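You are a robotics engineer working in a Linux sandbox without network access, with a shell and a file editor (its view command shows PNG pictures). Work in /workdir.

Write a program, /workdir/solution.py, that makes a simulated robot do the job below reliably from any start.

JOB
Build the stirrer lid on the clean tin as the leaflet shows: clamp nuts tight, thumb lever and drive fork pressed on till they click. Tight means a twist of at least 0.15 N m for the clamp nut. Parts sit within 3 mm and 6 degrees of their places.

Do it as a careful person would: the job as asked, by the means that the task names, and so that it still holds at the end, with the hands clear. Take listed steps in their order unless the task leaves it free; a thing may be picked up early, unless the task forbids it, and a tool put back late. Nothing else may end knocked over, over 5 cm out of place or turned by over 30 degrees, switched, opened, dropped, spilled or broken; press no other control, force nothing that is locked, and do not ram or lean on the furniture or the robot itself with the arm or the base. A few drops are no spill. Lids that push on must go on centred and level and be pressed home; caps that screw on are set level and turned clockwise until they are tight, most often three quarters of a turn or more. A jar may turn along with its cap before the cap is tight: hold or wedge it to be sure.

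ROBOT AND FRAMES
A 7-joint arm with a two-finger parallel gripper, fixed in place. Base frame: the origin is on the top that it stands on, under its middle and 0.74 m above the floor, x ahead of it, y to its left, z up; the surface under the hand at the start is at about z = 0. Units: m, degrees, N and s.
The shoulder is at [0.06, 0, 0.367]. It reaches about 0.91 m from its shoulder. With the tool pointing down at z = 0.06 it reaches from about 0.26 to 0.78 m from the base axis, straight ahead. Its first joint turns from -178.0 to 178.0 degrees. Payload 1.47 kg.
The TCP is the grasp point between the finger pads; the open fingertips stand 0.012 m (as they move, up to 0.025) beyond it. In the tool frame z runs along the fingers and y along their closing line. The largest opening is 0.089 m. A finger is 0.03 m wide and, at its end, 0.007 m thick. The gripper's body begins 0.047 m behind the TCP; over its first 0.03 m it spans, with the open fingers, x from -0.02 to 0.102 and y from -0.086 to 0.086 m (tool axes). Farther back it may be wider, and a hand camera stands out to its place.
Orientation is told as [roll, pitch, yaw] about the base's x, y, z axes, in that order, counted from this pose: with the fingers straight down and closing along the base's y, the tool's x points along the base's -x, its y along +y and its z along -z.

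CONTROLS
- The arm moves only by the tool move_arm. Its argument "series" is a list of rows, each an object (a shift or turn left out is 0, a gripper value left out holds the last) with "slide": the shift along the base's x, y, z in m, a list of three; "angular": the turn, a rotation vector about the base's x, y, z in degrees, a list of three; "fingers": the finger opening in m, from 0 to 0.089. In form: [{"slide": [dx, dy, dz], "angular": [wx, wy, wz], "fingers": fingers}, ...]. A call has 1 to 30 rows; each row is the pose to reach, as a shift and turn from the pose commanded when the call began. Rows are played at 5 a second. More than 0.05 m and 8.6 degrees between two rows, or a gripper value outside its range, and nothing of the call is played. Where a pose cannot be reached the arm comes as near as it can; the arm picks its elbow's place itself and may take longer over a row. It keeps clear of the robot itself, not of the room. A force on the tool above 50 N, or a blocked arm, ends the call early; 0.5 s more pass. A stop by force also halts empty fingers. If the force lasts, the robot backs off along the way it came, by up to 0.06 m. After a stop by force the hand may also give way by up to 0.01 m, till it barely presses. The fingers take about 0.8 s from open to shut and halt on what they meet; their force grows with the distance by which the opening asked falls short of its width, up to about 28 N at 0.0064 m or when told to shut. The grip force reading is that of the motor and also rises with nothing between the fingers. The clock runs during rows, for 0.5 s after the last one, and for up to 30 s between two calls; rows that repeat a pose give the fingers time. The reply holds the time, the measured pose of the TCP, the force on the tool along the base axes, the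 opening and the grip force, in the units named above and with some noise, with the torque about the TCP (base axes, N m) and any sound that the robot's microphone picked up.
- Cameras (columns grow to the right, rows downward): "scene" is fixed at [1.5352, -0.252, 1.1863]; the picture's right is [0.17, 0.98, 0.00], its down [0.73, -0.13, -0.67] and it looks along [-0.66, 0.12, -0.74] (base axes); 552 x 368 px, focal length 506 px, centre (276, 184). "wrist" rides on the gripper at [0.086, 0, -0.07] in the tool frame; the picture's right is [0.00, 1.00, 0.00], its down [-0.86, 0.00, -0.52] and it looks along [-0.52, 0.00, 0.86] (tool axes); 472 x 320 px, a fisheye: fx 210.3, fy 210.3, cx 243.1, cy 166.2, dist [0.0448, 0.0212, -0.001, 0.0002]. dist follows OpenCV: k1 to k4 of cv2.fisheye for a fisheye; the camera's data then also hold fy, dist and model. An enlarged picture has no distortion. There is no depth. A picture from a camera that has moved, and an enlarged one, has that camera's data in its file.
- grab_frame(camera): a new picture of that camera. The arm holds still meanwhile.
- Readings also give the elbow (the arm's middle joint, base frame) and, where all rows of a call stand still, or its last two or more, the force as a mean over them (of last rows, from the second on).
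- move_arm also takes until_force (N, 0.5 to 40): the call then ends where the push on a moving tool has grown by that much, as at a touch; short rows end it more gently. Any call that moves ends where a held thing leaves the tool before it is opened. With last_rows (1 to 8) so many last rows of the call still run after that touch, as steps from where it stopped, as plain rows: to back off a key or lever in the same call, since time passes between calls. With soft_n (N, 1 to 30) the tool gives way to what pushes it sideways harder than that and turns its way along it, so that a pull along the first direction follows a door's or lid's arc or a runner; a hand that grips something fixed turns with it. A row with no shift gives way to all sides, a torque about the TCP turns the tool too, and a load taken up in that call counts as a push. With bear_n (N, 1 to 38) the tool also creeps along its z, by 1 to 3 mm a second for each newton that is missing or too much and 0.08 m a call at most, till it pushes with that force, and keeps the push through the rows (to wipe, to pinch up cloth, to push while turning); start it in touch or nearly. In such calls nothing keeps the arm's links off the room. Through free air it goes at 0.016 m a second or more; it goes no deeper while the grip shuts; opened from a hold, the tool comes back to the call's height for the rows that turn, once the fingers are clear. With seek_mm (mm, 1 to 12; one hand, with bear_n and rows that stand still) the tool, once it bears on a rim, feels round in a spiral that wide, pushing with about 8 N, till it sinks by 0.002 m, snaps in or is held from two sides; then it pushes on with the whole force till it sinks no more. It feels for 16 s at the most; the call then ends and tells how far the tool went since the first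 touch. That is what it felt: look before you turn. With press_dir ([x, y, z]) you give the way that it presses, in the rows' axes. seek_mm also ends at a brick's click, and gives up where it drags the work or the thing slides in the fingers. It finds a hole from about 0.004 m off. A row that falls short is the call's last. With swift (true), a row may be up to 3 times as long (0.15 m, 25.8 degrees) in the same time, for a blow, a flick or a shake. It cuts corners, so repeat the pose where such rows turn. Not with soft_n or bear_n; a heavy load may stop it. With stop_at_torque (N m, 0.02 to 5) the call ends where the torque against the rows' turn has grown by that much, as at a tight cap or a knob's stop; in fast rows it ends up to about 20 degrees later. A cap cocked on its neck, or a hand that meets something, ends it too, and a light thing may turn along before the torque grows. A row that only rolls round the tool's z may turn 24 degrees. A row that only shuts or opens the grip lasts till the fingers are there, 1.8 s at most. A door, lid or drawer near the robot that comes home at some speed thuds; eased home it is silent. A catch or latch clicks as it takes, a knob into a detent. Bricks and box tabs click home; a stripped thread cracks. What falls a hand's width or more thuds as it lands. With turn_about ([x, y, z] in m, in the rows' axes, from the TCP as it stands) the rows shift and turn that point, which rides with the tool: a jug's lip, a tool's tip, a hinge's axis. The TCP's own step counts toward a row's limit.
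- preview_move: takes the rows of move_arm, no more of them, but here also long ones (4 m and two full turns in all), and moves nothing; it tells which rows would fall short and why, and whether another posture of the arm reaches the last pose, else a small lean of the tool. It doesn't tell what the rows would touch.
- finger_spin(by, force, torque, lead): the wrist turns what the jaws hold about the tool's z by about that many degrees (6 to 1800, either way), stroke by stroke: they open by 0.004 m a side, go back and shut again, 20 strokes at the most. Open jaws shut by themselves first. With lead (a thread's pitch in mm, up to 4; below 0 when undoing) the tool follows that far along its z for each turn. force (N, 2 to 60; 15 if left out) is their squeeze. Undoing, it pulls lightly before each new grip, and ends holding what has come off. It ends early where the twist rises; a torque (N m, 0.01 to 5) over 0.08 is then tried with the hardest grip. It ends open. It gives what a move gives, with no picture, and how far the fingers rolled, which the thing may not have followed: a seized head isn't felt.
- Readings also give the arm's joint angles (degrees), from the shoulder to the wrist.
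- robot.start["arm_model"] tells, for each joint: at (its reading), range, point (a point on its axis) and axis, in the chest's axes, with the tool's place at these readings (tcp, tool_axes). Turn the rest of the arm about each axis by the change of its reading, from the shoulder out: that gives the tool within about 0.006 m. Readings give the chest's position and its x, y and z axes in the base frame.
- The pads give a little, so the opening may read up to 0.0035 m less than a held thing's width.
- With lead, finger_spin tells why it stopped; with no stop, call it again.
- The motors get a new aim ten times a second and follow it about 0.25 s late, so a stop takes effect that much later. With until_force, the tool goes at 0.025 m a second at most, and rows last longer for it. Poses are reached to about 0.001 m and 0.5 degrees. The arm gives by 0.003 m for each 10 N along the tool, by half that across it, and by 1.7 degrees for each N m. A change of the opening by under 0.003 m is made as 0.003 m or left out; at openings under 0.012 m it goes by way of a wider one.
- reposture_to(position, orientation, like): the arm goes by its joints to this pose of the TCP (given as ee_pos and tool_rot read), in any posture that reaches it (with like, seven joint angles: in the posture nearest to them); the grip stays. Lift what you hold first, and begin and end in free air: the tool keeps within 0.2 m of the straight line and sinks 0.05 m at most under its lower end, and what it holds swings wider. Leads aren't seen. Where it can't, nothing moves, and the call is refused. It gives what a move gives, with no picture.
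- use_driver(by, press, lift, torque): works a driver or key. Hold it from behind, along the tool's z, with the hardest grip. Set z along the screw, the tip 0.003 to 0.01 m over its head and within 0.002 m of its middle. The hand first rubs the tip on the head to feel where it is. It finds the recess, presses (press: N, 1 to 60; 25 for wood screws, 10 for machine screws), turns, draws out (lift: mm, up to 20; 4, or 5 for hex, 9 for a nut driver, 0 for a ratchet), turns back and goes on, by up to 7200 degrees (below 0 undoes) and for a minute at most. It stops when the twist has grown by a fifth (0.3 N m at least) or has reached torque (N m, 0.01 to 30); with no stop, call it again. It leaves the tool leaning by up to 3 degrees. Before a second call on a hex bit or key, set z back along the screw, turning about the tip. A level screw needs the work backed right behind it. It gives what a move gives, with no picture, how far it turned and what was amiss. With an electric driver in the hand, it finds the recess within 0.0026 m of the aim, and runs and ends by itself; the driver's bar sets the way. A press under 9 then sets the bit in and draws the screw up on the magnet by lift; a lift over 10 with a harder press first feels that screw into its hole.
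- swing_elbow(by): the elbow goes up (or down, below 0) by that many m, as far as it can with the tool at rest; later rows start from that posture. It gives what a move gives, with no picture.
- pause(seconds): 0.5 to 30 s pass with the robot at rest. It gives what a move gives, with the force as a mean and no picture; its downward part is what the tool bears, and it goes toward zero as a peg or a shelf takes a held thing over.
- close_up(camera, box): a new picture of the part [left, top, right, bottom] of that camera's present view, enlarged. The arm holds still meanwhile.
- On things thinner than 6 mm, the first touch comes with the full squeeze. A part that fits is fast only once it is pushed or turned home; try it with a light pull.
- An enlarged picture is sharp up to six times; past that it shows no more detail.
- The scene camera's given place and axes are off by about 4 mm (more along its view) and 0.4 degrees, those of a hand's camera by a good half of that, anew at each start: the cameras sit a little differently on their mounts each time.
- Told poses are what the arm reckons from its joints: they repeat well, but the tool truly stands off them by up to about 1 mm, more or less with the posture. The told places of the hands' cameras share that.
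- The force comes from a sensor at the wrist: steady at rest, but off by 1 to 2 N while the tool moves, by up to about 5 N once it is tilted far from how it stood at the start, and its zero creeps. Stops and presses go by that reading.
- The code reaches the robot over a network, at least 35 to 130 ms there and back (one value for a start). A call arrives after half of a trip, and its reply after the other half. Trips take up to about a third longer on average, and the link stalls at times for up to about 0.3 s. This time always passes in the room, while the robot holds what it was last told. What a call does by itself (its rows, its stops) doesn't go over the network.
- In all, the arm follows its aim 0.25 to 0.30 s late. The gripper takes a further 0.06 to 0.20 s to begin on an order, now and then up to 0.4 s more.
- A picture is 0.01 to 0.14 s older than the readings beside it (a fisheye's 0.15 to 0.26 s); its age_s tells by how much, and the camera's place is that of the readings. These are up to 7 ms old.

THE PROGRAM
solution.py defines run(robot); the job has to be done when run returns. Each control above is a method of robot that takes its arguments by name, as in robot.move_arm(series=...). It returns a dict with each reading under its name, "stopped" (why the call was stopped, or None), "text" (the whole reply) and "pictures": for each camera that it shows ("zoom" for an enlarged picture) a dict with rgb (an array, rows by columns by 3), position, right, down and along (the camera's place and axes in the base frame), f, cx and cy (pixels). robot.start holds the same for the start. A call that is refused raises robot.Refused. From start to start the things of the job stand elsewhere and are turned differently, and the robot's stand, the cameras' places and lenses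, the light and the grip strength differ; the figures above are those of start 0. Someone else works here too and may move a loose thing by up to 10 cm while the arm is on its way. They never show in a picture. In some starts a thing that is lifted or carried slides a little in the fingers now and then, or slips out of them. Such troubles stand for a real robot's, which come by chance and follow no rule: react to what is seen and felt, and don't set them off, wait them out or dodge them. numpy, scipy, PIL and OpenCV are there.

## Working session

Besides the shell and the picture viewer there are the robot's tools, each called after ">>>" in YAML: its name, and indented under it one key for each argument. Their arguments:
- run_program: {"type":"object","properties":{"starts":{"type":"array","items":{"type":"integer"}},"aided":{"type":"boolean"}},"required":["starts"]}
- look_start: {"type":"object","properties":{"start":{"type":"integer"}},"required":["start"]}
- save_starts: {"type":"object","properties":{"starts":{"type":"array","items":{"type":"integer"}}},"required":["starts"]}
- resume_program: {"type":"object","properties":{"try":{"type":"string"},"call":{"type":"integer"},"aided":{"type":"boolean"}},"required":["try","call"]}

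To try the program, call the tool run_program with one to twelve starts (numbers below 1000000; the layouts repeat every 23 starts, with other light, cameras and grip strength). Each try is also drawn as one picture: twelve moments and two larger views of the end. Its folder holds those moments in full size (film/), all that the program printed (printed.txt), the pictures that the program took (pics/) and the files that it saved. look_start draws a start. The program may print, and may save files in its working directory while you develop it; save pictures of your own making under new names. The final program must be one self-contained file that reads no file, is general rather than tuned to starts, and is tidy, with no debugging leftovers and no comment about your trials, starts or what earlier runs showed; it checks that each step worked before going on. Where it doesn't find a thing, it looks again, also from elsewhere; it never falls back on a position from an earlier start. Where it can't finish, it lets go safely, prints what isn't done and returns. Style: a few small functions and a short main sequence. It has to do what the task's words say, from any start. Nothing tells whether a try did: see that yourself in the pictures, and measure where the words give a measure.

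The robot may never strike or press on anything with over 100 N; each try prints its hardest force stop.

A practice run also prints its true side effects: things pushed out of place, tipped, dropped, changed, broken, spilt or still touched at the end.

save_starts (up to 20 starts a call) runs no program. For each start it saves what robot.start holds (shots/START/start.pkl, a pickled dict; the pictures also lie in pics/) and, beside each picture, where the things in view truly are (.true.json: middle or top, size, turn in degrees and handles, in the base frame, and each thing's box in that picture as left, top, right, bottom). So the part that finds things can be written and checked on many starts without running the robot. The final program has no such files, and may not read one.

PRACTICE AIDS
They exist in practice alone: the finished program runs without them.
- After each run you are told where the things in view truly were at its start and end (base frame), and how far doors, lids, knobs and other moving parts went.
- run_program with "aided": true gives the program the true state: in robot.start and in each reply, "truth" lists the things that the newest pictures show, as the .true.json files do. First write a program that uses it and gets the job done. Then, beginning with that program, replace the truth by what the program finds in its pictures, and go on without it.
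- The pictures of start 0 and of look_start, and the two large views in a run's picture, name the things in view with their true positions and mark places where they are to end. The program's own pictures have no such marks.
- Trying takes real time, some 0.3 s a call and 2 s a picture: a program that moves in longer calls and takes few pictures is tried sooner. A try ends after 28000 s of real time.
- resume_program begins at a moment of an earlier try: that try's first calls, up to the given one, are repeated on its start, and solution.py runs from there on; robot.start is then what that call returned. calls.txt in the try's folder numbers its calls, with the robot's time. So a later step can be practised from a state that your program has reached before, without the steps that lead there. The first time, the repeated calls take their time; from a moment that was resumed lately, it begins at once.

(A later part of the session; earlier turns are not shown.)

```bash
cd /workdir && cat src/f_bench.py && cat build.py final.py dev_runs/h.py
```

```text
# ---------------------------------------------------------------- moving and looking

class Setback(Exception):
    """Something did not go as it should."""


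class DeadEnd(Exception):
    """It is no use to try again."""


SURE = 0.3  # the least score of a thing that is seen close by


class Bench:
    """The things as last seen, and the ways to move and look among them."""

    def __init__(self, robot):
        self.arm = Arm(robot)
        self.model = self.arm.model
        self.things = [Thing(Kind("stand", STAND), pose(), loose=False)]
        self.table = None  # an outline that surely lies on the table
        self.held, self.hold, self.width = None, None, 0  # what is in the hand, its pose there, and its width
        self.grasp, self.shunned = pose(), []  # the last grasp, and those that came before a setback
        self.last_seen = {}  # for each kind, where one went missing

    def all(self, name):
        return [thing for thing in self.things if thing.kind.name == name]

    def without(self, thing):
        return [other for other in self.things if other is not thing]

    def forget(self, thing):
        """Takes the thing off the list, so that it will be looked for."""
        self.things, self.held = self.without(thing), None
        self.last_seen[thing.kind] = thing.middle

    def lose(self, thing, why):
        self.forget(thing)
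        raise Setback(f"the {thing.kind.name} {why}")

    def check(self, stopped=None):
        """Keeps track of the held thing, and raises a setback if it is gone or the arm was stopped."""
        if self.held:
            if stopped:
                self.arm.wait(1)
            self.held.pose = self.arm.pose @ self.hold
            if self.arm.opening < self.width - 5:
                self.lose(self.held, "slipped out of the hand")
        if stopped:
            raise Setback(f"the arm stopped: {stopped}")

    def move(self, goal, step=30.0, touch=None):
        """A straight move; with a touch in newtons, it tells whether that ended it."""
        stopped = self.arm.line(goal, step, **({"until_force": touch} if touch else {}))
        touched = bool(stopped) and "as much as was asked" in stopped
        self.check(None if touched else stopped)
        return touched

    def room(self, relief, tools, margin=14):
        """How far the hand and its load stay over all that is near them."""
        room = hand_room(relief, tools, np.full(len(tools), max(self.arm.opening - 2 * GAP, 0)), margin)
        if self.held:
            room = np.minimum(room, relief.room(carry(tools @ self.hold, self.held.kind.shape.points), margin))
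        return room

    def ways(self, relief, end):
        """Lists of postures that lead over all things to the end posture, the shortest first."""
        ups, downs = ([tuple(q) for q in (joints, *self.model.postures_over(joints))] for joints in (self.arm.joints, end))

        @lru_cache(None)
        def clear(a, b):
            passed = np.linspace(a, b, 2 + int(span(a, b) / 0.07))[1:]
            return self.room(relief, self.model.forward(passed)[0]).min() > 18 and arm_room(self.model, relief, passed, 48).min() > 0

        routes = [list(itertools.pairwise(dict.fromkeys([ups[0], up, down, downs[0]]))) for up in ups for down in downs]
        for legs in sorted(routes, key=lambda legs: sum(0.3 + span(a, b) for a, b in legs)):
            if all(clear(a, b) for a, b in legs[::2] + legs[1::2]):
                yield [q for a, b in legs for q in np.linspace(a, b, 2 + int(span(a, b) / 2))[1:]]

    def swing(self, joints, splits=2):
        """A move by the joints, in shorter legs if it is refused; tells whether the arm took up that posture."""
        try:
            self.check(self.arm.swing(joints))
        except self.arm.robot.Refused:
            return splits > 0 and self.swing((self.arm.joints + joints) / 2, splits - 1) and self.swing(joints, splits - 1)
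        return np.abs(self.arm.joints - joints).max() < 0.15

    def travel(self, goal, opening=None):
        """Goes straight up, across by the joints and straight down to the goal; higher if it finds no way."""
        relief, over, least = Relief(self.without(self.held)), goal, 0
        for attempt in range(6):
            lift, drop = np.maximum(30 - self.room(relief, np.array([self.arm.pose, over]), 14 + 2 * attempt), least)
            if lift > 2:
                self.move(raised(self.arm.aim, lift))
            if opening is not None and attempt == 0 and abs(opening - self.arm.opening) > 1:
                self.arm.grip(opening)
            ends, reached = self.model.postures(over := raised(over, drop))
            way = next(itertools.islice(self.ways(relief, ends[0]), attempt, None), []) if reached[0] else []
            all(map(self.swing, way))
            if norm((self.arm.pose - over)[:3] * (300, 300, 300, 1)) < 20:
                return self.move(goal)
            least = 25 * (not way and attempt < 3)
        raise Setback("the arm finds no way")

    def picture(self, points, margin, pixels=1030):
        """A picture from where the hand is of these points and so many mm round them."""
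        seen = carry(inv(self.arm.pose @ CAMERA), points)
        rays, pad = seen[:, :2] / np.maximum(seen[:, 2:], 20), margin / max(seen[:, 2].min(), 60)
        low, high = np.clip(rays.min(0) - pad, -0.9, 0.7), np.clip(rays.max(0) + pad, -0.7, 0.85)
        return self.arm.photo(low, high, min(1250, pixels / (high - low).max()))

    def viewpoints(self, target, distance):
        """Tool poses from which the camera has a free view of the target, the nearest first."""
        relief = Relief(self.without(self.held))
        tools = np.array([pose(target, Z * yaw) @ turned(Y, tilt) @ DOWN @ pose(-carry(CAMERA, distance * np.array([0, -0.1, 1])))
                          for yaw in range(0, 360, 20) for tilt in (-15, 0, 20, 45)])
        joints, good = self.model.postures(tools)
        good &= (self.room(relief, tools) > 25) & (arm_room(self.model, relief, joints) > 0)
        good &= (np.abs(joints[:, 5]) > STRAIGHT) & (np.abs(joints[:, 6]) < 2.7)
        sights = np.stack([target + share * ((tools @ CAMERA)[:, :3, 3] - target) for share in np.linspace(0.25, 1, 30)], 1)
        costs = norm(joints - self.arm.joints, axis=1) + 5 * (relief.room(sights, 7) < 0) + 3 * (1 + tools[:, 2, 2])
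        return tools[good][np.argsort(costs[good])]

    def two_pictures(self, points, target, distance, pixels=1030):
        """Pictures of the points from two sides."""
        views, pictures = self.viewpoints(target, distance), []
        while len(views) and len(pictures) < 2:
            self.travel(views[0])
            pictures.append(self.picture(points, 5, pixels))
            views = views[norm((views @ CAMERA)[:, :3, 3] - pictures[-1].eye, axis=1) > 0.7 * distance]
        if not pictures:
            raise Setback("the hand cannot get a view")
        return pictures

    def lookout(self, reach, height, azimuth):
        return pose(self.model.shoulder * X, Z * azimuth) @ pose((reach, 0, height), Y * -18) @ turned(Z, 180) @ DOWN

    def overview(self, reach, height, azimuths):
        """Pictures of the whole table, from those of the lookouts to which the arm finds a way."""
        pictures = []
        for azimuth in azimuths if self.arm.pose[1, 3] > 0 else azimuths[::-1]:
            with suppress(Setback):
                self.travel(self.lookout(reach, height, azimuth))
                pictures.append(self.arm.photo((-0.62, -0.92), (0.62, 0.42), 770))
        return pictures

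    def find_jig(self):
        """Looks for the jig from one row of lookouts after another; tells it and the pictures that show it."""
        camera = self.arm.camera
        for pictures in filter(None, itertools.starmap(self.overview, LOOKOUTS)):
            camera.white = np.nanmedian(pictures[len(pictures) // 2].image[300:, :, 1:], (0, 1))
            for jig in search(KINDS["jig"], pictures, self.things, TABLE_AREA, 1):
                camera.white += np.nanmedian(surroundings(jig, 25, pictures, self.things)[:, 1:], 0)
                if fit(jig, pictures, [], 4, mount_spread=MOUNT_SPREAD) > 0.2:
                    return jig, pictures
        raise DeadEnd("the tin is nowhere to be seen")

    def survey(self):
        """Finds all things, and how the camera sits on the hand."""
        self.move(raised(self.arm.pose, max(450 - self.arm.pose[2, 3], 0)))
        x, y, _ = self.arm.pose[:3, 3] - self.model.shoulder
        self.swing(self.model.postures(self.lookout(460, 530, np.degrees(np.arctan2(y, x))))[0][0])
        jig, pictures = self.find_jig()
        self.things.append(jig)
        for kind in list(KINDS.values())[1:]:
            self.things += search(kind, pictures, self.things, TABLE_AREA, kind.count)
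        self.calibrate(jig, pictures)
        for thing in self.things[2:]:
            fit(thing, pictures, self.things, 3)
        self.table = cv2.convexHull(np.float32([thing.middle[:2] for thing in self.things[1:]]))

    def calibrate(self, jig, pictures):
        """Looks at the jig from all round, which tells both its place and the camera's."""
        views, pictures = self.viewpoints(carry(jig.pose, np.array([15, 0, 110])), 230), list(pictures)
        joints, camera, first = self.model.postures(views)[0], self.arm.camera, jig.pose
        for twist, lean in zip(np.linspace(-2.6, 2.6, 6), itertools.cycle((-0.2, 0.3))):
            self.travel(views[np.argmin(np.abs(joints[:, 6] - twist) + np.abs(views[:, 2, 0] - lean))])
            pictures.append(self.picture(jig.points, 6))

        def trial(shift):
            camera.mount, jig.pose = pose(shift), first
            for reach in (6, 3, 1.5):
                fit(jig, pictures, self.things, reach, (20, 20, 1, 0.2, 0.2, 20), mount_spread=MOUNT_SPREAD)
            return jig.score, camera.mount, jig.pose

        camera.mount = pose()
        for size in (4, 2):
            shifts = camera.mount[:3, 3] + size * np.array(list(itertools.product((-1, 0, 1), (-1, 0, 1), [0])))
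            _, camera.mount, jig.pose = max(map(trial, shifts), key=lambda result: result[0])

    def look_round(self, kind, spot, reach):
        """Looks from two sides for a thing of this kind within reach of a spot, and adds it if it is there."""
        corners = spot + (reach + kind.shape.radius) * np.array([X + Y, X - Y, Y - X, -X - Y])
        pictures = self.two_pictures(np.vstack([corners, spot + Z * kind.shape.radius]), spot, 150 + 1.1 * (reach + kind.shape.radius))
        found = search(kind, pictures, self.things, (spot - reach * (X + Y), spot + reach * (X + Y)), 1, fallen=True)
        self.things += [thing for thing in found if thing.score > SURE]
        return any(thing.score > SURE for thing in found)

    def find(self, kind):
        """Finds a thing that is missing: near its last place, or else anywhere on the table."""
        with suppress(Setback):
            if kind in self.last_seen and self.look_round(kind, self.last_seen[kind] * (1, 1, 0), 115):
                return
        for pictures in filter(None, itertools.starmap(self.overview, LOOKOUTS * 2)):
            for guess in search(kind, pictures, self.things, TABLE_AREA, 3, fallen=True):
                with suppress(Setback):
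                    if self.look_round(kind, np.r_[guess.middle[:2], guess.points[:, 2].min()], 25):
                        return
        raise DeadEnd(f"a {kind.name} is nowhere to be seen")


LOOKOUTS = [(460, 530, (56, 28, 0, -28, -56)), (600, 450, (45, 22, 0, -22, -45)), (330, 450, (70, 35, 0, -35, -70))]
TABLE_AREA = (100, -750, 0), (980, 650, 0)
MOUNT_SPREAD = 2.5, 2.5, 2.5, 0.3, 0.3, 0.3
import sys,glob
s=''.join(open(f).read() for f in sorted(glob.glob('/workdir/src/*.py')))
open('/workdir/core.py','w').write(s)
if len(sys.argv)>1:
    s+='\n\n'+open('/workdir/dev_runs/h.py').read()+'def run(robot):\n'+''.join('    '+l+'\n' for l in '\n'.join(sys.argv[1:]).split('\n'))
open('/workdir/solution.py','w').write(s)
import glob,re,ast,builtins
s=''.join(open(f).read() for f in sorted(glob.glob('/workdir/src/*.py')))
s=''.join(l for l in s.splitlines(True) if not re.match(r'\s*(say|watch)\(',l))
doc='''"""Builds the stirrer lid on the tin.

Things are found and measured by fitting simple shapes to the edges in the hand camera's pictures. Each part is then
fetched, lined up by sight, lowered by feel, pressed or screwed home and inspected; after a setback the step is tried again.
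"""
'''
s=doc+s
open('/workdir/solution.py','w').write(s)
t=ast.parse(s)
loads={n.id for n in ast.walk(t) if isinstance(n,ast.Name) and isinstance(n.ctx,ast.Load)}|{n.attr for n in ast.walk(t) if isinstance(n,ast.Attribute) and isinstance(n.ctx,ast.Load)}
stores={n.id for n in ast.walk(t) if isinstance(n,ast.Name) and isinstance(n.ctx,ast.Store)}|{n.name for n in ast.walk(t) if isinstance(n,(ast.FunctionDef,ast.ClassDef))}|{n.arg for n in ast.walk(t) if isinstance(n,ast.arg)}|{(a.asname or a.name) for n in ast.walk(t) if isinstance(n,(ast.Import,ast.ImportFrom)) for a in n.names}|{n.name for n in ast.walk(t) if isinstance(n,ast.ExceptHandler)}
attrs={n.attr for n in ast.walk(t) if isinstance(n,ast.Attribute) and isinstance(n.ctx,ast.Store)}
print('undefined',{n.id for n in ast.walk(t) if isinstance(n,ast.Name)}-stores-set(dir(builtins)))
print('unused',(stores|attrs)-loads-{None})
for f in ast.walk(t):
    if isinstance(f,ast.FunctionDef):
        u=({n.id for n in ast.walk(f) if isinstance(n,ast.Name) and isinstance(n.ctx,ast.Store)}|{a.arg for a in f.args.args})-{n.id for n in ast.walk(f) if isinstance(n,ast.Name) and isinstance(n.ctx,ast.Load)}-{'_','self'}
        if u: print(f.name,u)
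print(len(s.splitlines()),'lines; longest',max(map(len,s.splitlines())),[i+1 for i,l in enumerate(s.splitlines()) if len(l)>135])
# ---- dev harness
import pickle, time, os, traceback
class Proxy:
    def __init__(s, r, n=0): s.r, s.n, s.start, s.Refused = r, n, r.start, r.Refused
    def __getattr__(s, k):
        f = getattr(s.r, k)
        def g(**kw):
            s.n += 1
            try: rep = f(**kw)
            except s.r.Refused as e:
                say('REFUSED', k, r1(np.array(kw.get('position', 0)) * 1000), r1(kw.get('orientation', 0)), r1(kw.get('like', 0)), str(e)[:250]); raise
            LOG.write(f"{s.n} {k} {({a: b for a, b in kw.items() if a not in ('series', 'like', 'position', 'orientation', 'box')})} rows={len(kw.get('series', []))} "
                      + ' '.join(f"{a}={np.round(np.array(rep[a]) * m, 2).tolist()}" for a, m in [('t', 1), ('ee_pos', 1000), ('tool_rot', 1), ('ft_force', 1), ('mean force', 1), ('ft_torque', 1), ('width', 1000), ('gripper_force', 1)] if a in rep and k != 'close_up')
                      + (f" STOP {rep['stopped']}" if rep.get('stopped') else '') + (' SOUND ' + str(rep['sound']) if rep.get('sound') else '') + '\n'); LOG.flush()
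            if k in ('finger_spin',) or 'seek_mm' in kw or (rep.get('stopped') and 'until_force' not in kw): say('STOP', (rep['stopped'] or '')[:110])
            if 'heard' in rep: say('SOUND', {a: rep[a] for a in set(rep) - KEYS if 'joints allow' not in a and 'stopped in' not in a})
            return rep
        return g
KEYS = {'text', 'pictures', 'truth', 'joint angles', 'elbow', 'chest position', 'chest axes', 'stopped', 't', 'ee_pos', 'tool_rot', 'ft_force', 'mean force', 'ft_torque', 'width', 'gripper_force'}
LOG = open('log.txt', 'w'); DET = open('detail.txt', 'w'); PX = [None]; T0 = time.time()
def say(*a):
    DET.write(f"[{PX[0].n}] " + ' '.join(map(str, a)) + '\n'); DET.flush()
def pack(im): return cv2.imencode('.png', np.nan_to_num(np.clip((im - (2, -2, -2)) * 63.5 + .5, 1, 255)).astype(np.uint8))[1].tobytes()
def r1(v): return np.round(np.array(v, float), 1).tolist()
def p6(T): return r1(T[:3, 3]) + r1(turn_of(T))
def dump(b, name):
    pickle.dump(dict(things=[(t.kind.name, t.pose, t.score, t.loose, t.fast) for t in b.things[1:]], table=b.table, mount=b.arm.camera.mount, white=b.arm.camera.white, n=PX[0].n,
                     start={k: v for k, v in b.arm.robot.start.items()}), open(name, 'wb'))
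def restore(robot, path):
    d = pickle.load(open(path, 'rb')); now = robot.start
    PX[0] = px = Proxy(robot, d['n']); px.start = d['start']
    b = Bench(px); b.arm.wait(); b.arm.aim = b.arm.pose
    b.things += [Thing(KINDS[n], *a) for n, *a in d['things']]; b.table = d['table']; b.arm.camera.mount, b.arm.camera.white = d['mount'], d['white']
    return b
_fit = fit; QUIET = [0]
def fit(thing, pictures, others, reach, *a, **k):
    T = thing.pose; m = thing.middle; s = _fit(thing, pictures, others, reach, *a, **k)
    if not QUIET[0]:
        ax = a[1][:3, :3] if len(a) > 1 else np.eye(3)
        say(f"  fit {thing.kind.name} n{len(pictures)} s{s:.2f} d{r1((thing.middle - m) @ ax)} r{r1(turn_of(thing.pose @ inv(T)) @ ax)} at{r1(thing.middle)}" + (' hand' if len(a) > 1 else ''))
        if len(pictures) < 4:
            p = pictures[-1]
            pickle.dump((pack(p.image), p.told, p.camera.mount, p.camera.white, p.focal, p.centre, p.tool, p.opening, thing.kind.name, T, thing.pose, [(t.kind.name, t.pose) for t in others[1:] if t is not thing]),
                        open(f'f{PX[0].n:04d}_{thing.kind.name.split()[-1]}.pkl', 'wb'))
    return s
_search = search
def search(*a, **k):
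    QUIET[0] += 1; f = _search(*a, **k); QUIET[0] -= 1
    say('  search', a[0].name, [(round(float(t.score), 2), r1(t.middle), r1(t.pose[2, :3])) for t in f])
    if k.get('fallen'): pickle.dump(([(pack(p.image), p.told, p.camera.mount, p.camera.white, p.focal, p.centre, p.tool, p.opening) for p in a[1]], a[0].name, [(t.kind.name, t.pose) for t in a[2][1:]], a[3], [t.pose for t in f]), open(f's{PX[0].n:04d}.pkl', 'wb'))
    return f
_best_fit = best_fit
def best_fit(*a, **k):
    QUIET[0] += 1; f = _best_fit(*a, **k); QUIET[0] -= 1
    return f
_next_move = next_move
def next_move(model, table, things, thing, *a, **k):
    m = _next_move(model, table, things, thing, *a, **k); t = lambda T: round(np.degrees(np.arccos(np.clip(-T[2, 2], -1, 1))) * np.sign(T[2, 0] + 1e-9))
    say('  plan', thing.kind.name, r1(thing.middle), m and f"c{m.cost:.1f} w{m.width:.0f} t{t(thing.pose @ m.grasp)}/{t(m.end @ m.grasp)} to{r1(m.end[:3, 3])} at{r1(carry(inv(m.grasp), thing.kind.shape.middle))}"); return m
_line = Arm.line
def _l(s, goal, step=30., **o):
    r = _line(s, goal, step, **o)
    if o or norm((s.pose - goal)[:3, 3]) > .6: say(f"  line {o.get('until_force', '')} left{r1(s.pose[:3, 3] - goal[:3, 3])} f{r1(s.force)} w{s.opening:.1f} {(r or '')[:30]} {s.reply.get('sound') or ''}")
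    return r
Arm.line = _l
_grip = Arm.grip
def _g(s, o):
    _grip(s, o); say(f"  grip {o:.1f} -> {s.opening:.1f} {s.reply['gripper_force']}N f{r1(s.force)}")
Arm.grip = _g
def watch(b, pictures):
    QUIET[0] += 1; out = []
    for s in STEPS[2:]:
        if b.all('lid') and not b.all('lid')[0].loose and (t := s.mounted(b)):
            u = _best_fit(t, [t.pose], pictures, b.things, MOUNTED); o = inv(s.goal(b, u.pose)) @ u.pose
            out.append(f"{s.part[:3]}({norm(o[:2, 3]):.1f} z{o[2, 3]:.1f}" + (f" y{turn_of(o)[2]:.0f}" if t.kind.fold < 9 else '') + f" s{u.score * 10:.0f})")
    QUIET[0] -= 1; say('WATCH', *out)
def begin(robot):
    PX[0] = Proxy(robot); b = Bench(PX[0]); b.survey(); say('mount', p6(b.arm.camera.mount)); dump(b, 'st0.pkl'); print('survey', PX[0].n, round(time.time() - T0)); return b
def steps(b, first, last, go_on=False):
    for k in range(first, last):
        say('STEP', k, STEPS[k].part)
        try: persist(b, STEPS[k])
        except Exception as e:
            print('step', k, 'failed', repr(e), PX[0].n); say(traceback.format_exc())
            if go_on and k > 1: continue
            return
        dump(b, f'st{k + 1}.pkl'); t = [t for t in b.things if t.kind.name == STEPS[k].part and not t.loose]
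        G = b.all(STEPS[k].seat)[0].pose @ STEPS[k].place; t = min(t, key=lambda t: norm(t.pose[:3, 3] - G[:3, 3]))
        say('DONE', k, STEPS[k].part, f'{time.time() - T0:.0f}s', p6(inv(G) @ t.pose))
    withdraw(b); print('done', PX[0].n, round(time.time() - T0))
def with_drops(b, ks):
    """practice only: lets the part fall once in each of these steps"""
    rng = np.random.default_rng(int(1e4 * abs(sum(b.arm.robot.start["pictures"]["scene"]["position"])))); G = globals(); _take = G['take']; _persist = G['persist']; due = [0]
    def take(bench, thing, move):
        _take(bench, thing, move)
        if due[0] and thing.kind.name == due[0]:
            due[0] = 0; a = bench.arm; T = raised(a.aim, rng.uniform(30, 90)); w = rng.uniform(0, 6.28)
            bench.move(T); T = pose(T[:3, 3], rng.uniform(0, 30) * np.array([np.cos(w), np.sin(w), 0])) @ pose(-T[:3, 3]) @ T
            if thing.kind.shape.radius < 50 and bench.room(Relief(bench.without(thing)), T[None])[0] > 20: bench.move(T)
            say('DROP', thing.kind.name, r1(thing.middle)); a.grip(bench.width + 10); a.grip(0); a.wait(1); bench.check()
    def persist(bench, step):
        due[0] = step.part if [s is step for s in STEPS].index(True) in ks else 0
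        _persist(bench, step)
    G['take'], G['persist'] = take, persist
def skew_test(b):
    st = STEPS[10]; say('SKEWTEST'); yaw = 7 if b.arm.robot.start["pictures"]["scene"]["position"][2] * 1e4 % 2 < 1 else -7
    tool = upright_tool(b, st.fastens.goals(b)[0] @ turned(Z, yaw) @ pose((28, 0, 4.5)), 16)
    b.travel(raised(tool, 15), 31)
    if not b.move(tool, 2, touch=5): b.arm.grip(0); b.arm.wait(); say('pinch', yaw, r1(b.arm.force), b.arm.reply['ft_torque']); b.arm.grip(31)
    b.move(raised(b.arm.aim, 30), 8)
def unsquared(b):
    """practice only: the first nut of the next step is tightened without squaring"""
    G = globals(); _square = G['square']; first = [1]
    def square(bench, step):
        if first[0]: first[0] = 0; say('NOT SQUARED'); return
        _square(bench, step)
    G['square'] = square
def turn_lever_over(b):
    G = globals(); _see = G['see_face']; G['see_face'] = lambda *a: None
    t = b.all('lever')[0]; t.pose = t.pose @ pose(Z * 11.5, OVERTURNED); say('TURNING OVER')
    try: fetch(b, STEPS[13]); put_away(b)
    except Setback as e: say('harness setback', e)
    G['see_face'] = _see; say('TURNED OVER')
```

```bash
cd /workdir && cat src/c_vision.py && cat tmp/felt.py tmp/aft.py
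```

```text
# ---------------------------------------------------------------- seeing

@dataclass
class Camera:
    """What is learnt about the hand camera: its true pose seen from the told one, and the tint of the table."""
    mount: np.ndarray = field(default_factory=pose)
    white: np.ndarray = field(default_factory=lambda: np.zeros(2, np.float32))


class Picture:
    """A flat picture from the hand camera; its channels are brightness, red over green and green over blue, as logarithms."""

    def __init__(self, logs, told, camera, focal, centre, tool, opening):
        self.told, self.camera, self.focal, self.centre = told, camera, focal, centre
        self.tool, self.opening = tool, opening
        logs = cv2.GaussianBlur(logs, (0, 0), 0.8)
        self.image = np.dstack([logs.mean(2), -np.diff(logs, axis=2)])

    @property
    def pose(self):
        return self.told @ self.camera.mount

    @property
    def eye(self):
        return self.pose[:3, 3]

    def project(self, points):
        seen = carry(inv(self.pose), points)
        return seen[..., :2] / np.maximum(seen[..., 2:], 1) * self.focal + self.centre

    def sample(self, pixels):
        """The colours at a table of pixels, with the table as white; not a number outside."""
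        colours = cv2.remap(self.image, pixels.astype(np.float32), None, cv2.INTER_LINEAR, borderValue=(np.nan,) * 3)
        return colours - np.r_[np.float32(0), self.camera.white]

    def frames(self, points):
        pixels = self.project(points)
        return ((pixels > 3) & (pixels < np.subtract(self.image.shape[1::-1], 4))).all(1)

    def shows(self, points, others):
        """Which points lie in the picture, with neither the fingers nor other things in front."""
        shown, back, eye = self.frames(points), inv(self.tool), self.eye
        shown[shown] = ~finger_shape(round(self.opening) + 2).hides(carry(back, points[shown]), carry(back, eye))
        for other in others:
            near = shown & (norm(np.cross(unit(points - eye), other.middle - eye), axis=1) < other.kind.shape.radius)
            if near.any():
                shown[near] = ~other.hides(points[near], eye)
        return shown

    @lru_cache(1)
    def clues(self, kind, shrink):
        """At a smaller scale: eight maps of how clear an edge lies in each direction, and one of the kind's paint."""
        small = cv2.resize(self.image, None, fx=1 / shrink, fy=1 / shrink, interpolation=cv2.INTER_AREA)
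        small[..., 1:] -= self.camera.white
        dy, dx = (np.nan_to_num(slope, copy=False) for slope in np.gradient(kind.contrast(small), axis=(0, 1)))
        xx, xy, yy = (cv2.GaussianBlur((a * b).sum(2), (0, 0), 0.8) for a, b in [(dx, dx), (dx, dy), (dy, dy)])
        maps = np.repeat(np.float32(kind.paint(small))[None], 9, 0)
        for layer, angle in enumerate(np.arange(8, dtype=np.float32) * np.pi / 4):
            clear = np.maximum((xx - yy) * np.cos(angle) + 2 * xy * np.sin(angle), 0) / (xx + yy + 0.03 ** 2)
            maps[layer] = cv2.GaussianBlur(clear * clear, (0, 0), 0.8)
        maps[:, [0, -1]] = maps[..., [0, -1]] = -1  # the border stands for all that is outside
        return maps

    def find_edges(self, kind, points, tangents, reach):
        """For edge points: the way across each, how far that way an edge is seen, how clear it is, and a pixel's size."""
        across, pixels = unit(np.cross(points - self.eye, tangents)), self.project(points)
        normal, along = (self.project(points + 0.01 * way) - pixels for way in (across, tangents))
        size = 0.01 / (norm(normal, axis=1) + 1e-9)
        reach = max(2, reach / np.median(size))
        steps = np.arange(-2 * round(reach) - 3, 2 * round(reach) + 4) / 2
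        lines = pixels[:, None] + steps[:, None] * unit(normal)[:, None]
        profile = kind.contrast(sum(self.sample(lines + k * unit(along)[:, None]) for k in (-1.5, 0, 1.5)) / 3)
        slope = np.nan_to_num(norm(profile[:, 2:] - profile[:, :-2], axis=2))
        before, here, after, steps = slope[:, :-2], slope[:, 1:-1], slope[:, 2:], steps[2:-2]
        merit = np.sqrt(here) * np.exp(-(steps / reach) ** 2) * (here > after) * (here >= before)
        best = np.arange(len(points)), merit.argmax(1)
        shift = steps[best[1]] + 0.25 * (before - after)[best] / np.minimum((before - 2 * here + after)[best], -1e-9)
        clear = np.clip((here[best] - 0.02) / 0.06, 0, 1) * (merit[best] > 0)
        return across, np.where(clear > 0, shift, 0) * size, clear, size


def seen_edges(thing, picture, others):
    """The thing's edge points and directions, in its own frame, that the picture should show."""
    if not picture.frames(thing.points).any():
        return np.zeros((2, 0, 3))
    points, tangents = thing.kind.shape.edges(carry(inv(thing.pose), picture.eye))
    shown = picture.shows(carry(thing.pose, points), [other for other in others if other is not thing])
    return points[shown], tangents[shown]


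def painted(thing, pictures, others, tolerance=22):
    """How much of the thing's outline is filled with its colour."""
    core, marks = carry(thing.pose, thing.kind.shape.core), [[0.5]]
    for picture in pictures:
        points = core[picture.shows(core, [other for other in others if other is not thing])]
        if len(points):
            marks.append(thing.kind.paint(picture.sample(picture.project(points)[None]), tolerance)[0])
    return np.concatenate(marks).mean()


ON_TABLE = (20, 20, 0.5, 0.2, 0.2, 20)


def fit(thing, pictures, others, reach, spread=ON_TABLE, frame=None, mount_spread=(0,) * 6):
    """Moves the thing till its edges lie on those in the pictures, and scores the match from 0 to 1.

    The spreads tell how far the thing (along and about the frame's axes) and the camera may be from where they are thought."""
    stiffness, camera = 0.1 / (np.r_[spread, mount_spread] + 1e-4) ** 2, pictures[0].camera
    frame = pose(thing.middle) if frame is None else frame
    start, axes, mount, change = inv(frame) @ thing.pose, frame[:3, :3], camera.mount, np.zeros(12)
    for turn, reach in enumerate(np.geomspace(reach, 0.6, 8)):
        if turn in (0, 4):
            views = [(picture, *seen_edges(thing, picture, others)) for picture in pictures]
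            views = [view for view in views if len(view[1]) > 10]
        H, g, marks = np.diag(stiffness), -stiffness * change, []
        for picture, points, tangents in views:
            points, R = carry(thing.pose, points), picture.pose[:3, :3]
            across, shift, clear, size = picture.find_edges(thing.kind, points, tangents @ thing.pose[:3, :3].T, reach)
            J = np.hstack([across @ axes, np.radians(np.cross(points - carry(frame, change[:3]), across)) @ axes,
                           -across @ R, -np.radians(np.cross(points - picture.eye, across)) @ R])
            weight = clear / (1 + (shift / np.maximum(0.5 * reach, size)) ** 2) ** 2 / np.maximum(size / 0.4, 1) ** 2
            weight *= min(1, 30 / len(points))
            H, g = H + J.T @ (J * weight[:, None]), g + J.T @ (weight * shift)
            marks.append(clear * np.exp(-0.5 * (shift / np.maximum(0.35, 0.8 * size)) ** 2))
        change += np.linalg.solve(H, g)
        thing.pose = frame @ pose(change[:3], change[3:6]) @ start
        camera.mount = mount @ pose(change[6:9], change[9:])
    thing.score = sum(map(np.sum, marks)) / (sum(map(len, marks)) + 0.1 * len(thing.kind.shape.points))
    thing.score *= painted(thing, pictures, others, 70) > 0.2  # in a deep shadow the hue is unsure
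    return thing.score


def best_fit(thing, poses, pictures, others, spread, frame=None):
    """A copy of the thing, fitted from whichever of the poses leads to the best match."""
    trials, others = [Thing(thing.kind, T) for T in poses], [other for other in others if other is not thing]
    return max(trials, key=lambda trial: fit(trial, pictures, others, 3, spread, frame))


@lru_cache(None)
def sketch(shape, direction):
    """Some of the edges that are seen from a direction, which is given in whole numbers."""
    points, tangents = shape.edges(shape.middle + unit(np.array(direction) + 0.01) * max(300, 4 * shape.radius))
    some = np.random.default_rng(0).permutation(len(points))[:64]
    return points[some], tangents[some]


def sweep(kind, turns, spots, picture, shrink):
    """For such a thing at some neighbouring spots in each of the turns: the match, and the share that is in the picture."""
    maps, spot, core = picture.clues(kind, shrink), spots.mean(0), kind.shape.core[:16]
    height, width = maps.shape[1:]
    lens = np.c_[np.eye(3, 2) * picture.focal, np.r_[picture.centre + 0.5, shrink]] / shrink @ inv(picture.pose)[:3]
    shifts, results = np.float32(lens[:, :3] @ (spots - spot).T)[:, None], []
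    turns = pose(spot) @ turns
    for T, toward in zip(lens @ turns, unit((inv(turns) @ np.r_[picture.eye, 1])[:, :3] - kind.shape.middle)):
        points, tangents = sketch(kind.shape, tuple(np.round(4 * toward)))
        seen, ahead = carry(T, np.vstack([points, core])), tangents @ T[:, :3].T
        along = ahead * seen[:len(points), 2:] - seen[:len(points)] * ahead[:, 2:]
        layers = np.full((len(seen), 1), 8, np.int32)
        layers[:len(points), 0] = np.round(np.arctan2(along[:, 1], along[:, 0]) / np.pi * 8 + 4) % 8
        x, y, z = shifts + np.float32(seen).T[..., None]
        u, v = (np.clip(a / np.maximum(z, 1), 0, size - 1).astype(np.int32) for a, size in [(x, width), (y, height)])
        edges, paint = np.split(maps.take((layers * height + v) * width + u), [len(points)])
        results.append([np.maximum(edges, 0).mean(0) * np.abs(paint).mean(0) ** 2, (edges >= 0).mean(0)])
    return np.transpose(results, (1, 2, 0))


def promising(kind, points, picture, shrink, window):
    """Which points have the kind's paint near them and, if it is grey, crossing edges."""
    def near(layer, size):
        return cv2.blur(np.maximum(picture.clues(kind, shrink)[layer], 0), (size, size))

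    framed, good = picture.frames(points), near(8, 5) > 0.3
    if kind.hue is None:
        crossing = [np.minimum(near(layer, 2 * window), near(layer + 4, 2 * window)) > 0.018 for layer in range(4)]
        good = np.any(crossing, 0) & (near(8, window) > 0.7)
    u, v = (picture.project(points[framed]) / shrink - 0.5).astype(int).T
    framed[framed] = good[v, u]
    return framed


def guesses(kind, rest, pictures, others, area, count, floor):
    """The likeliest poses of such a thing at rest in an area of the table given by two corners, and how far off they may be.

    With a relief as the floor, it may also lie on top of that."""
    low, high = np.array(area, float) * (1, 1, 0)
    girth = norm(carry(rest, kind.shape.points)[:, :2], axis=1).max()
    step = np.clip(girth / 13, 2, 8)
    spots = np.stack(np.meshgrid(*map(np.arange, low[:2], high[:2], (step, step)), 0), -1).reshape(-1, 3)
    if floor:
        spots = np.vstack([spots, (spots + Z * floor.under(spots, 3)[:, None])[floor.under(spots, 3) > 3]])
    lift = Z * min(carry(rest, kind.shape.middle)[2], 25)
    yaws = np.arange(0, 360 / (kind.fold if abs(rest[2, 2]) > 0.99 else 1), min(10, 100 * step / girth))
    turns = np.array([turned(Z, yaw) @ rest for yaw in yaws])
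    scales = [picture.focal / norm((low + high) / 2 - picture.eye) for picture in pictures]
    shrinks = [max(1, round(step * scale / 2.6)) for scale in scales]
    likely = np.array([promising(kind, spots + lift, picture, shrink, round(girth * scale / shrink))
                       for picture, scale, shrink in zip(pictures, scales, shrinks)])
    spots, likely = spots[likely.any(0)], likely[:, likely.any(0)]
    framed, shown = np.array([(p.frames(spots + lift), p.shows(spots + lift, others)) for p in pictures]).transpose(1, 0, 2)
    keep = (likely & shown).sum(0) > 0.6 * shown.sum(0)
    spots, open_to = spots[keep], (shown | ~framed)[:, keep]
    sums, cells = np.zeros((2, len(spots), len(turns))), np.floor(spots[:, :2] / max(120, 2 * girth)) @ (1000, 1)
    for (picture, shrink, here), cell in itertools.product(zip(pictures, shrinks, open_to), np.unique(cells)):
        group = here & (cells == cell)
        if any(picture.frames(spots[group] + girth * way / 2).any() for way in (X, -X, Y, -Y)):
            sums[:, group] += sweep(kind, turns, spots[group], picture, shrink)
    scores, best = sums[0] / (sums[1] + 0.4), []
    while len(best) < count and scores.max(initial=0) > 0.02:
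        spot, turn = np.unravel_index(scores.argmax(), scores.shape)
        best.append(pose(spots[spot]) @ turns[turn])
        scores[np.ix_(norm(spots - spots[spot], axis=1) < 4 * step, np.cos(np.radians(yaws - yaws[turn])) > 0.8)] = 0
        scores[norm(spots - spots[spot], axis=1) < girth] *= 0.8
    return best, step


def overlap(thing, other):
    """Whether two things would lie in each other."""
    return any(np.mean(a.kind.shape.distance(carry(inv(a.pose) @ b.pose, b.kind.shape.core)) < 0) > 0.1
               for a, b in [(thing, other), (other, thing)])


def surroundings(thing, margin, pictures, others):
    """The colours seen on the level on which the thing lies, a margin away from it."""
    points = thing.points
    ring = np.unique(np.argmax(points[:, :2] @ outline(np.ones(3), 1, 0.1)[0][:, :2].T, 0))
    ring = points[ring] + margin * unit((points[ring] - thing.middle) * (1, 1, 0))
    ring[:, 2] = points[:, 2].min()
    return np.vstack([p.sample(p.project(ring)[None])[0, p.shows(ring, [thing, *others])] for p in pictures])


def on_table(thing, pictures, others):
    """How far what lies round the thing has the table's grey, and not the colour of the floor."""
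    return np.r_[KINDS["jig"].paint(surroundings(thing, 10, pictures, others)), 0.5].mean()


def search(kind, pictures, others, area, count, fallen=False):
    """Up to so many things of a kind in the area, the best matches first. Fallen ones may lie anyhow, and on other things."""
    trials, found = [], []
    floor = Relief([other for other in others if other.kind.name != "leaflet"]) if fallen else None
    for rest in kind.rests if fallen else [kind.rests[kind.usual]]:
        poses, step = guesses(kind, rest, pictures, others, area, 2 + 3 * count, floor)
        for T in poses:
            trials.append(trial := Thing(kind, T))
            fit(trial, pictures, others, 1.3 * step)
            trial.score *= painted(trial, pictures, others) * on_table(trial, pictures, others)
    for thing in sorted(trials, key=lambda trial: -trial.score):
        if len(found) < count and not any(overlap(thing, other) for other in [*found, *others]):
            found.append(thing)
    return found
import glob,re,collections
H=collections.defaultdict(list);F=collections.defaultdict(list)
for d in sorted(glob.glob('runs/02[3-9]_start*')+glob.glob('runs/03*_start*')):
    try: L=open(d+'/detail.txt').read().splitlines()
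    except: continue
    part=None;h=None
    for i,l in enumerate(L):
        if m:=re.search(r'STEP \d+ (\w+)',l): part=m[1]
        if m:=re.search(r'\[(\d+)\] height (\S+)',l): h=float(m[2]);H[part].append(h);n=m[1]
        if m:=re.search(r'\] felt (\S+) ?(.*)',l): F[part].append(f"{d[6:8]}.{d[14:]}:{h}>{m[1]}")
for p in H:
    print(p,len(H[p]),'direct',sum(h<1.2 for h in H[p]),'range',min(H[p]),max([h for h in H[p] if h<1.2]));print('   ',*F[p])
import glob,re,collections,numpy as np
R=collections.defaultdict(list)
for d in sorted(glob.glob('runs/02[3-9]_start*')+glob.glob('runs/03*_start*')):
    try: L=open(d+'/log.txt').read().splitlines();D=open(d+'/detail.txt').read()
    except: continue
    pos=lambda l:np.array(eval(re.search(r'ee_pos=(\[.*?\])',l)[1]));tt=lambda l:float(re.search(r' t=([\d.]+)',l)[1])
    for i,l in enumerate(L[:-3]):
        if 'seek_mm' in l:
            why=(re.search(r'STOP (.*)',l) or [0,'none'])[1][17:60]
            j=i+1
            if 'rows=1 ' in L[j]: j+=1
            if 'move_arm' not in L[j] or 'seek' in L[j]: continue
            n=L[j].split()[0];m=re.search(rf'\[{n}\]   line  left(\[.*?\])',D)
            R[why].append((d[5:8]+d[14:],n,round(tt(l)-tt(L[i-1])),np.round(pos(l)-pos(L[i-1]),1).tolist(),np.round(pos(L[j])-pos(l),1).tolist()[:2],m and m[1]))
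for k,v in R.items():
    print(repr(k),len(v),'lateral after',np.round(np.percentile([np.hypot(*x[4]) for x in v],[50,90,100]),1))
    for x in sorted(v,key=lambda x:-np.hypot(*x[4]))[:14]: print('   ',*x)
```

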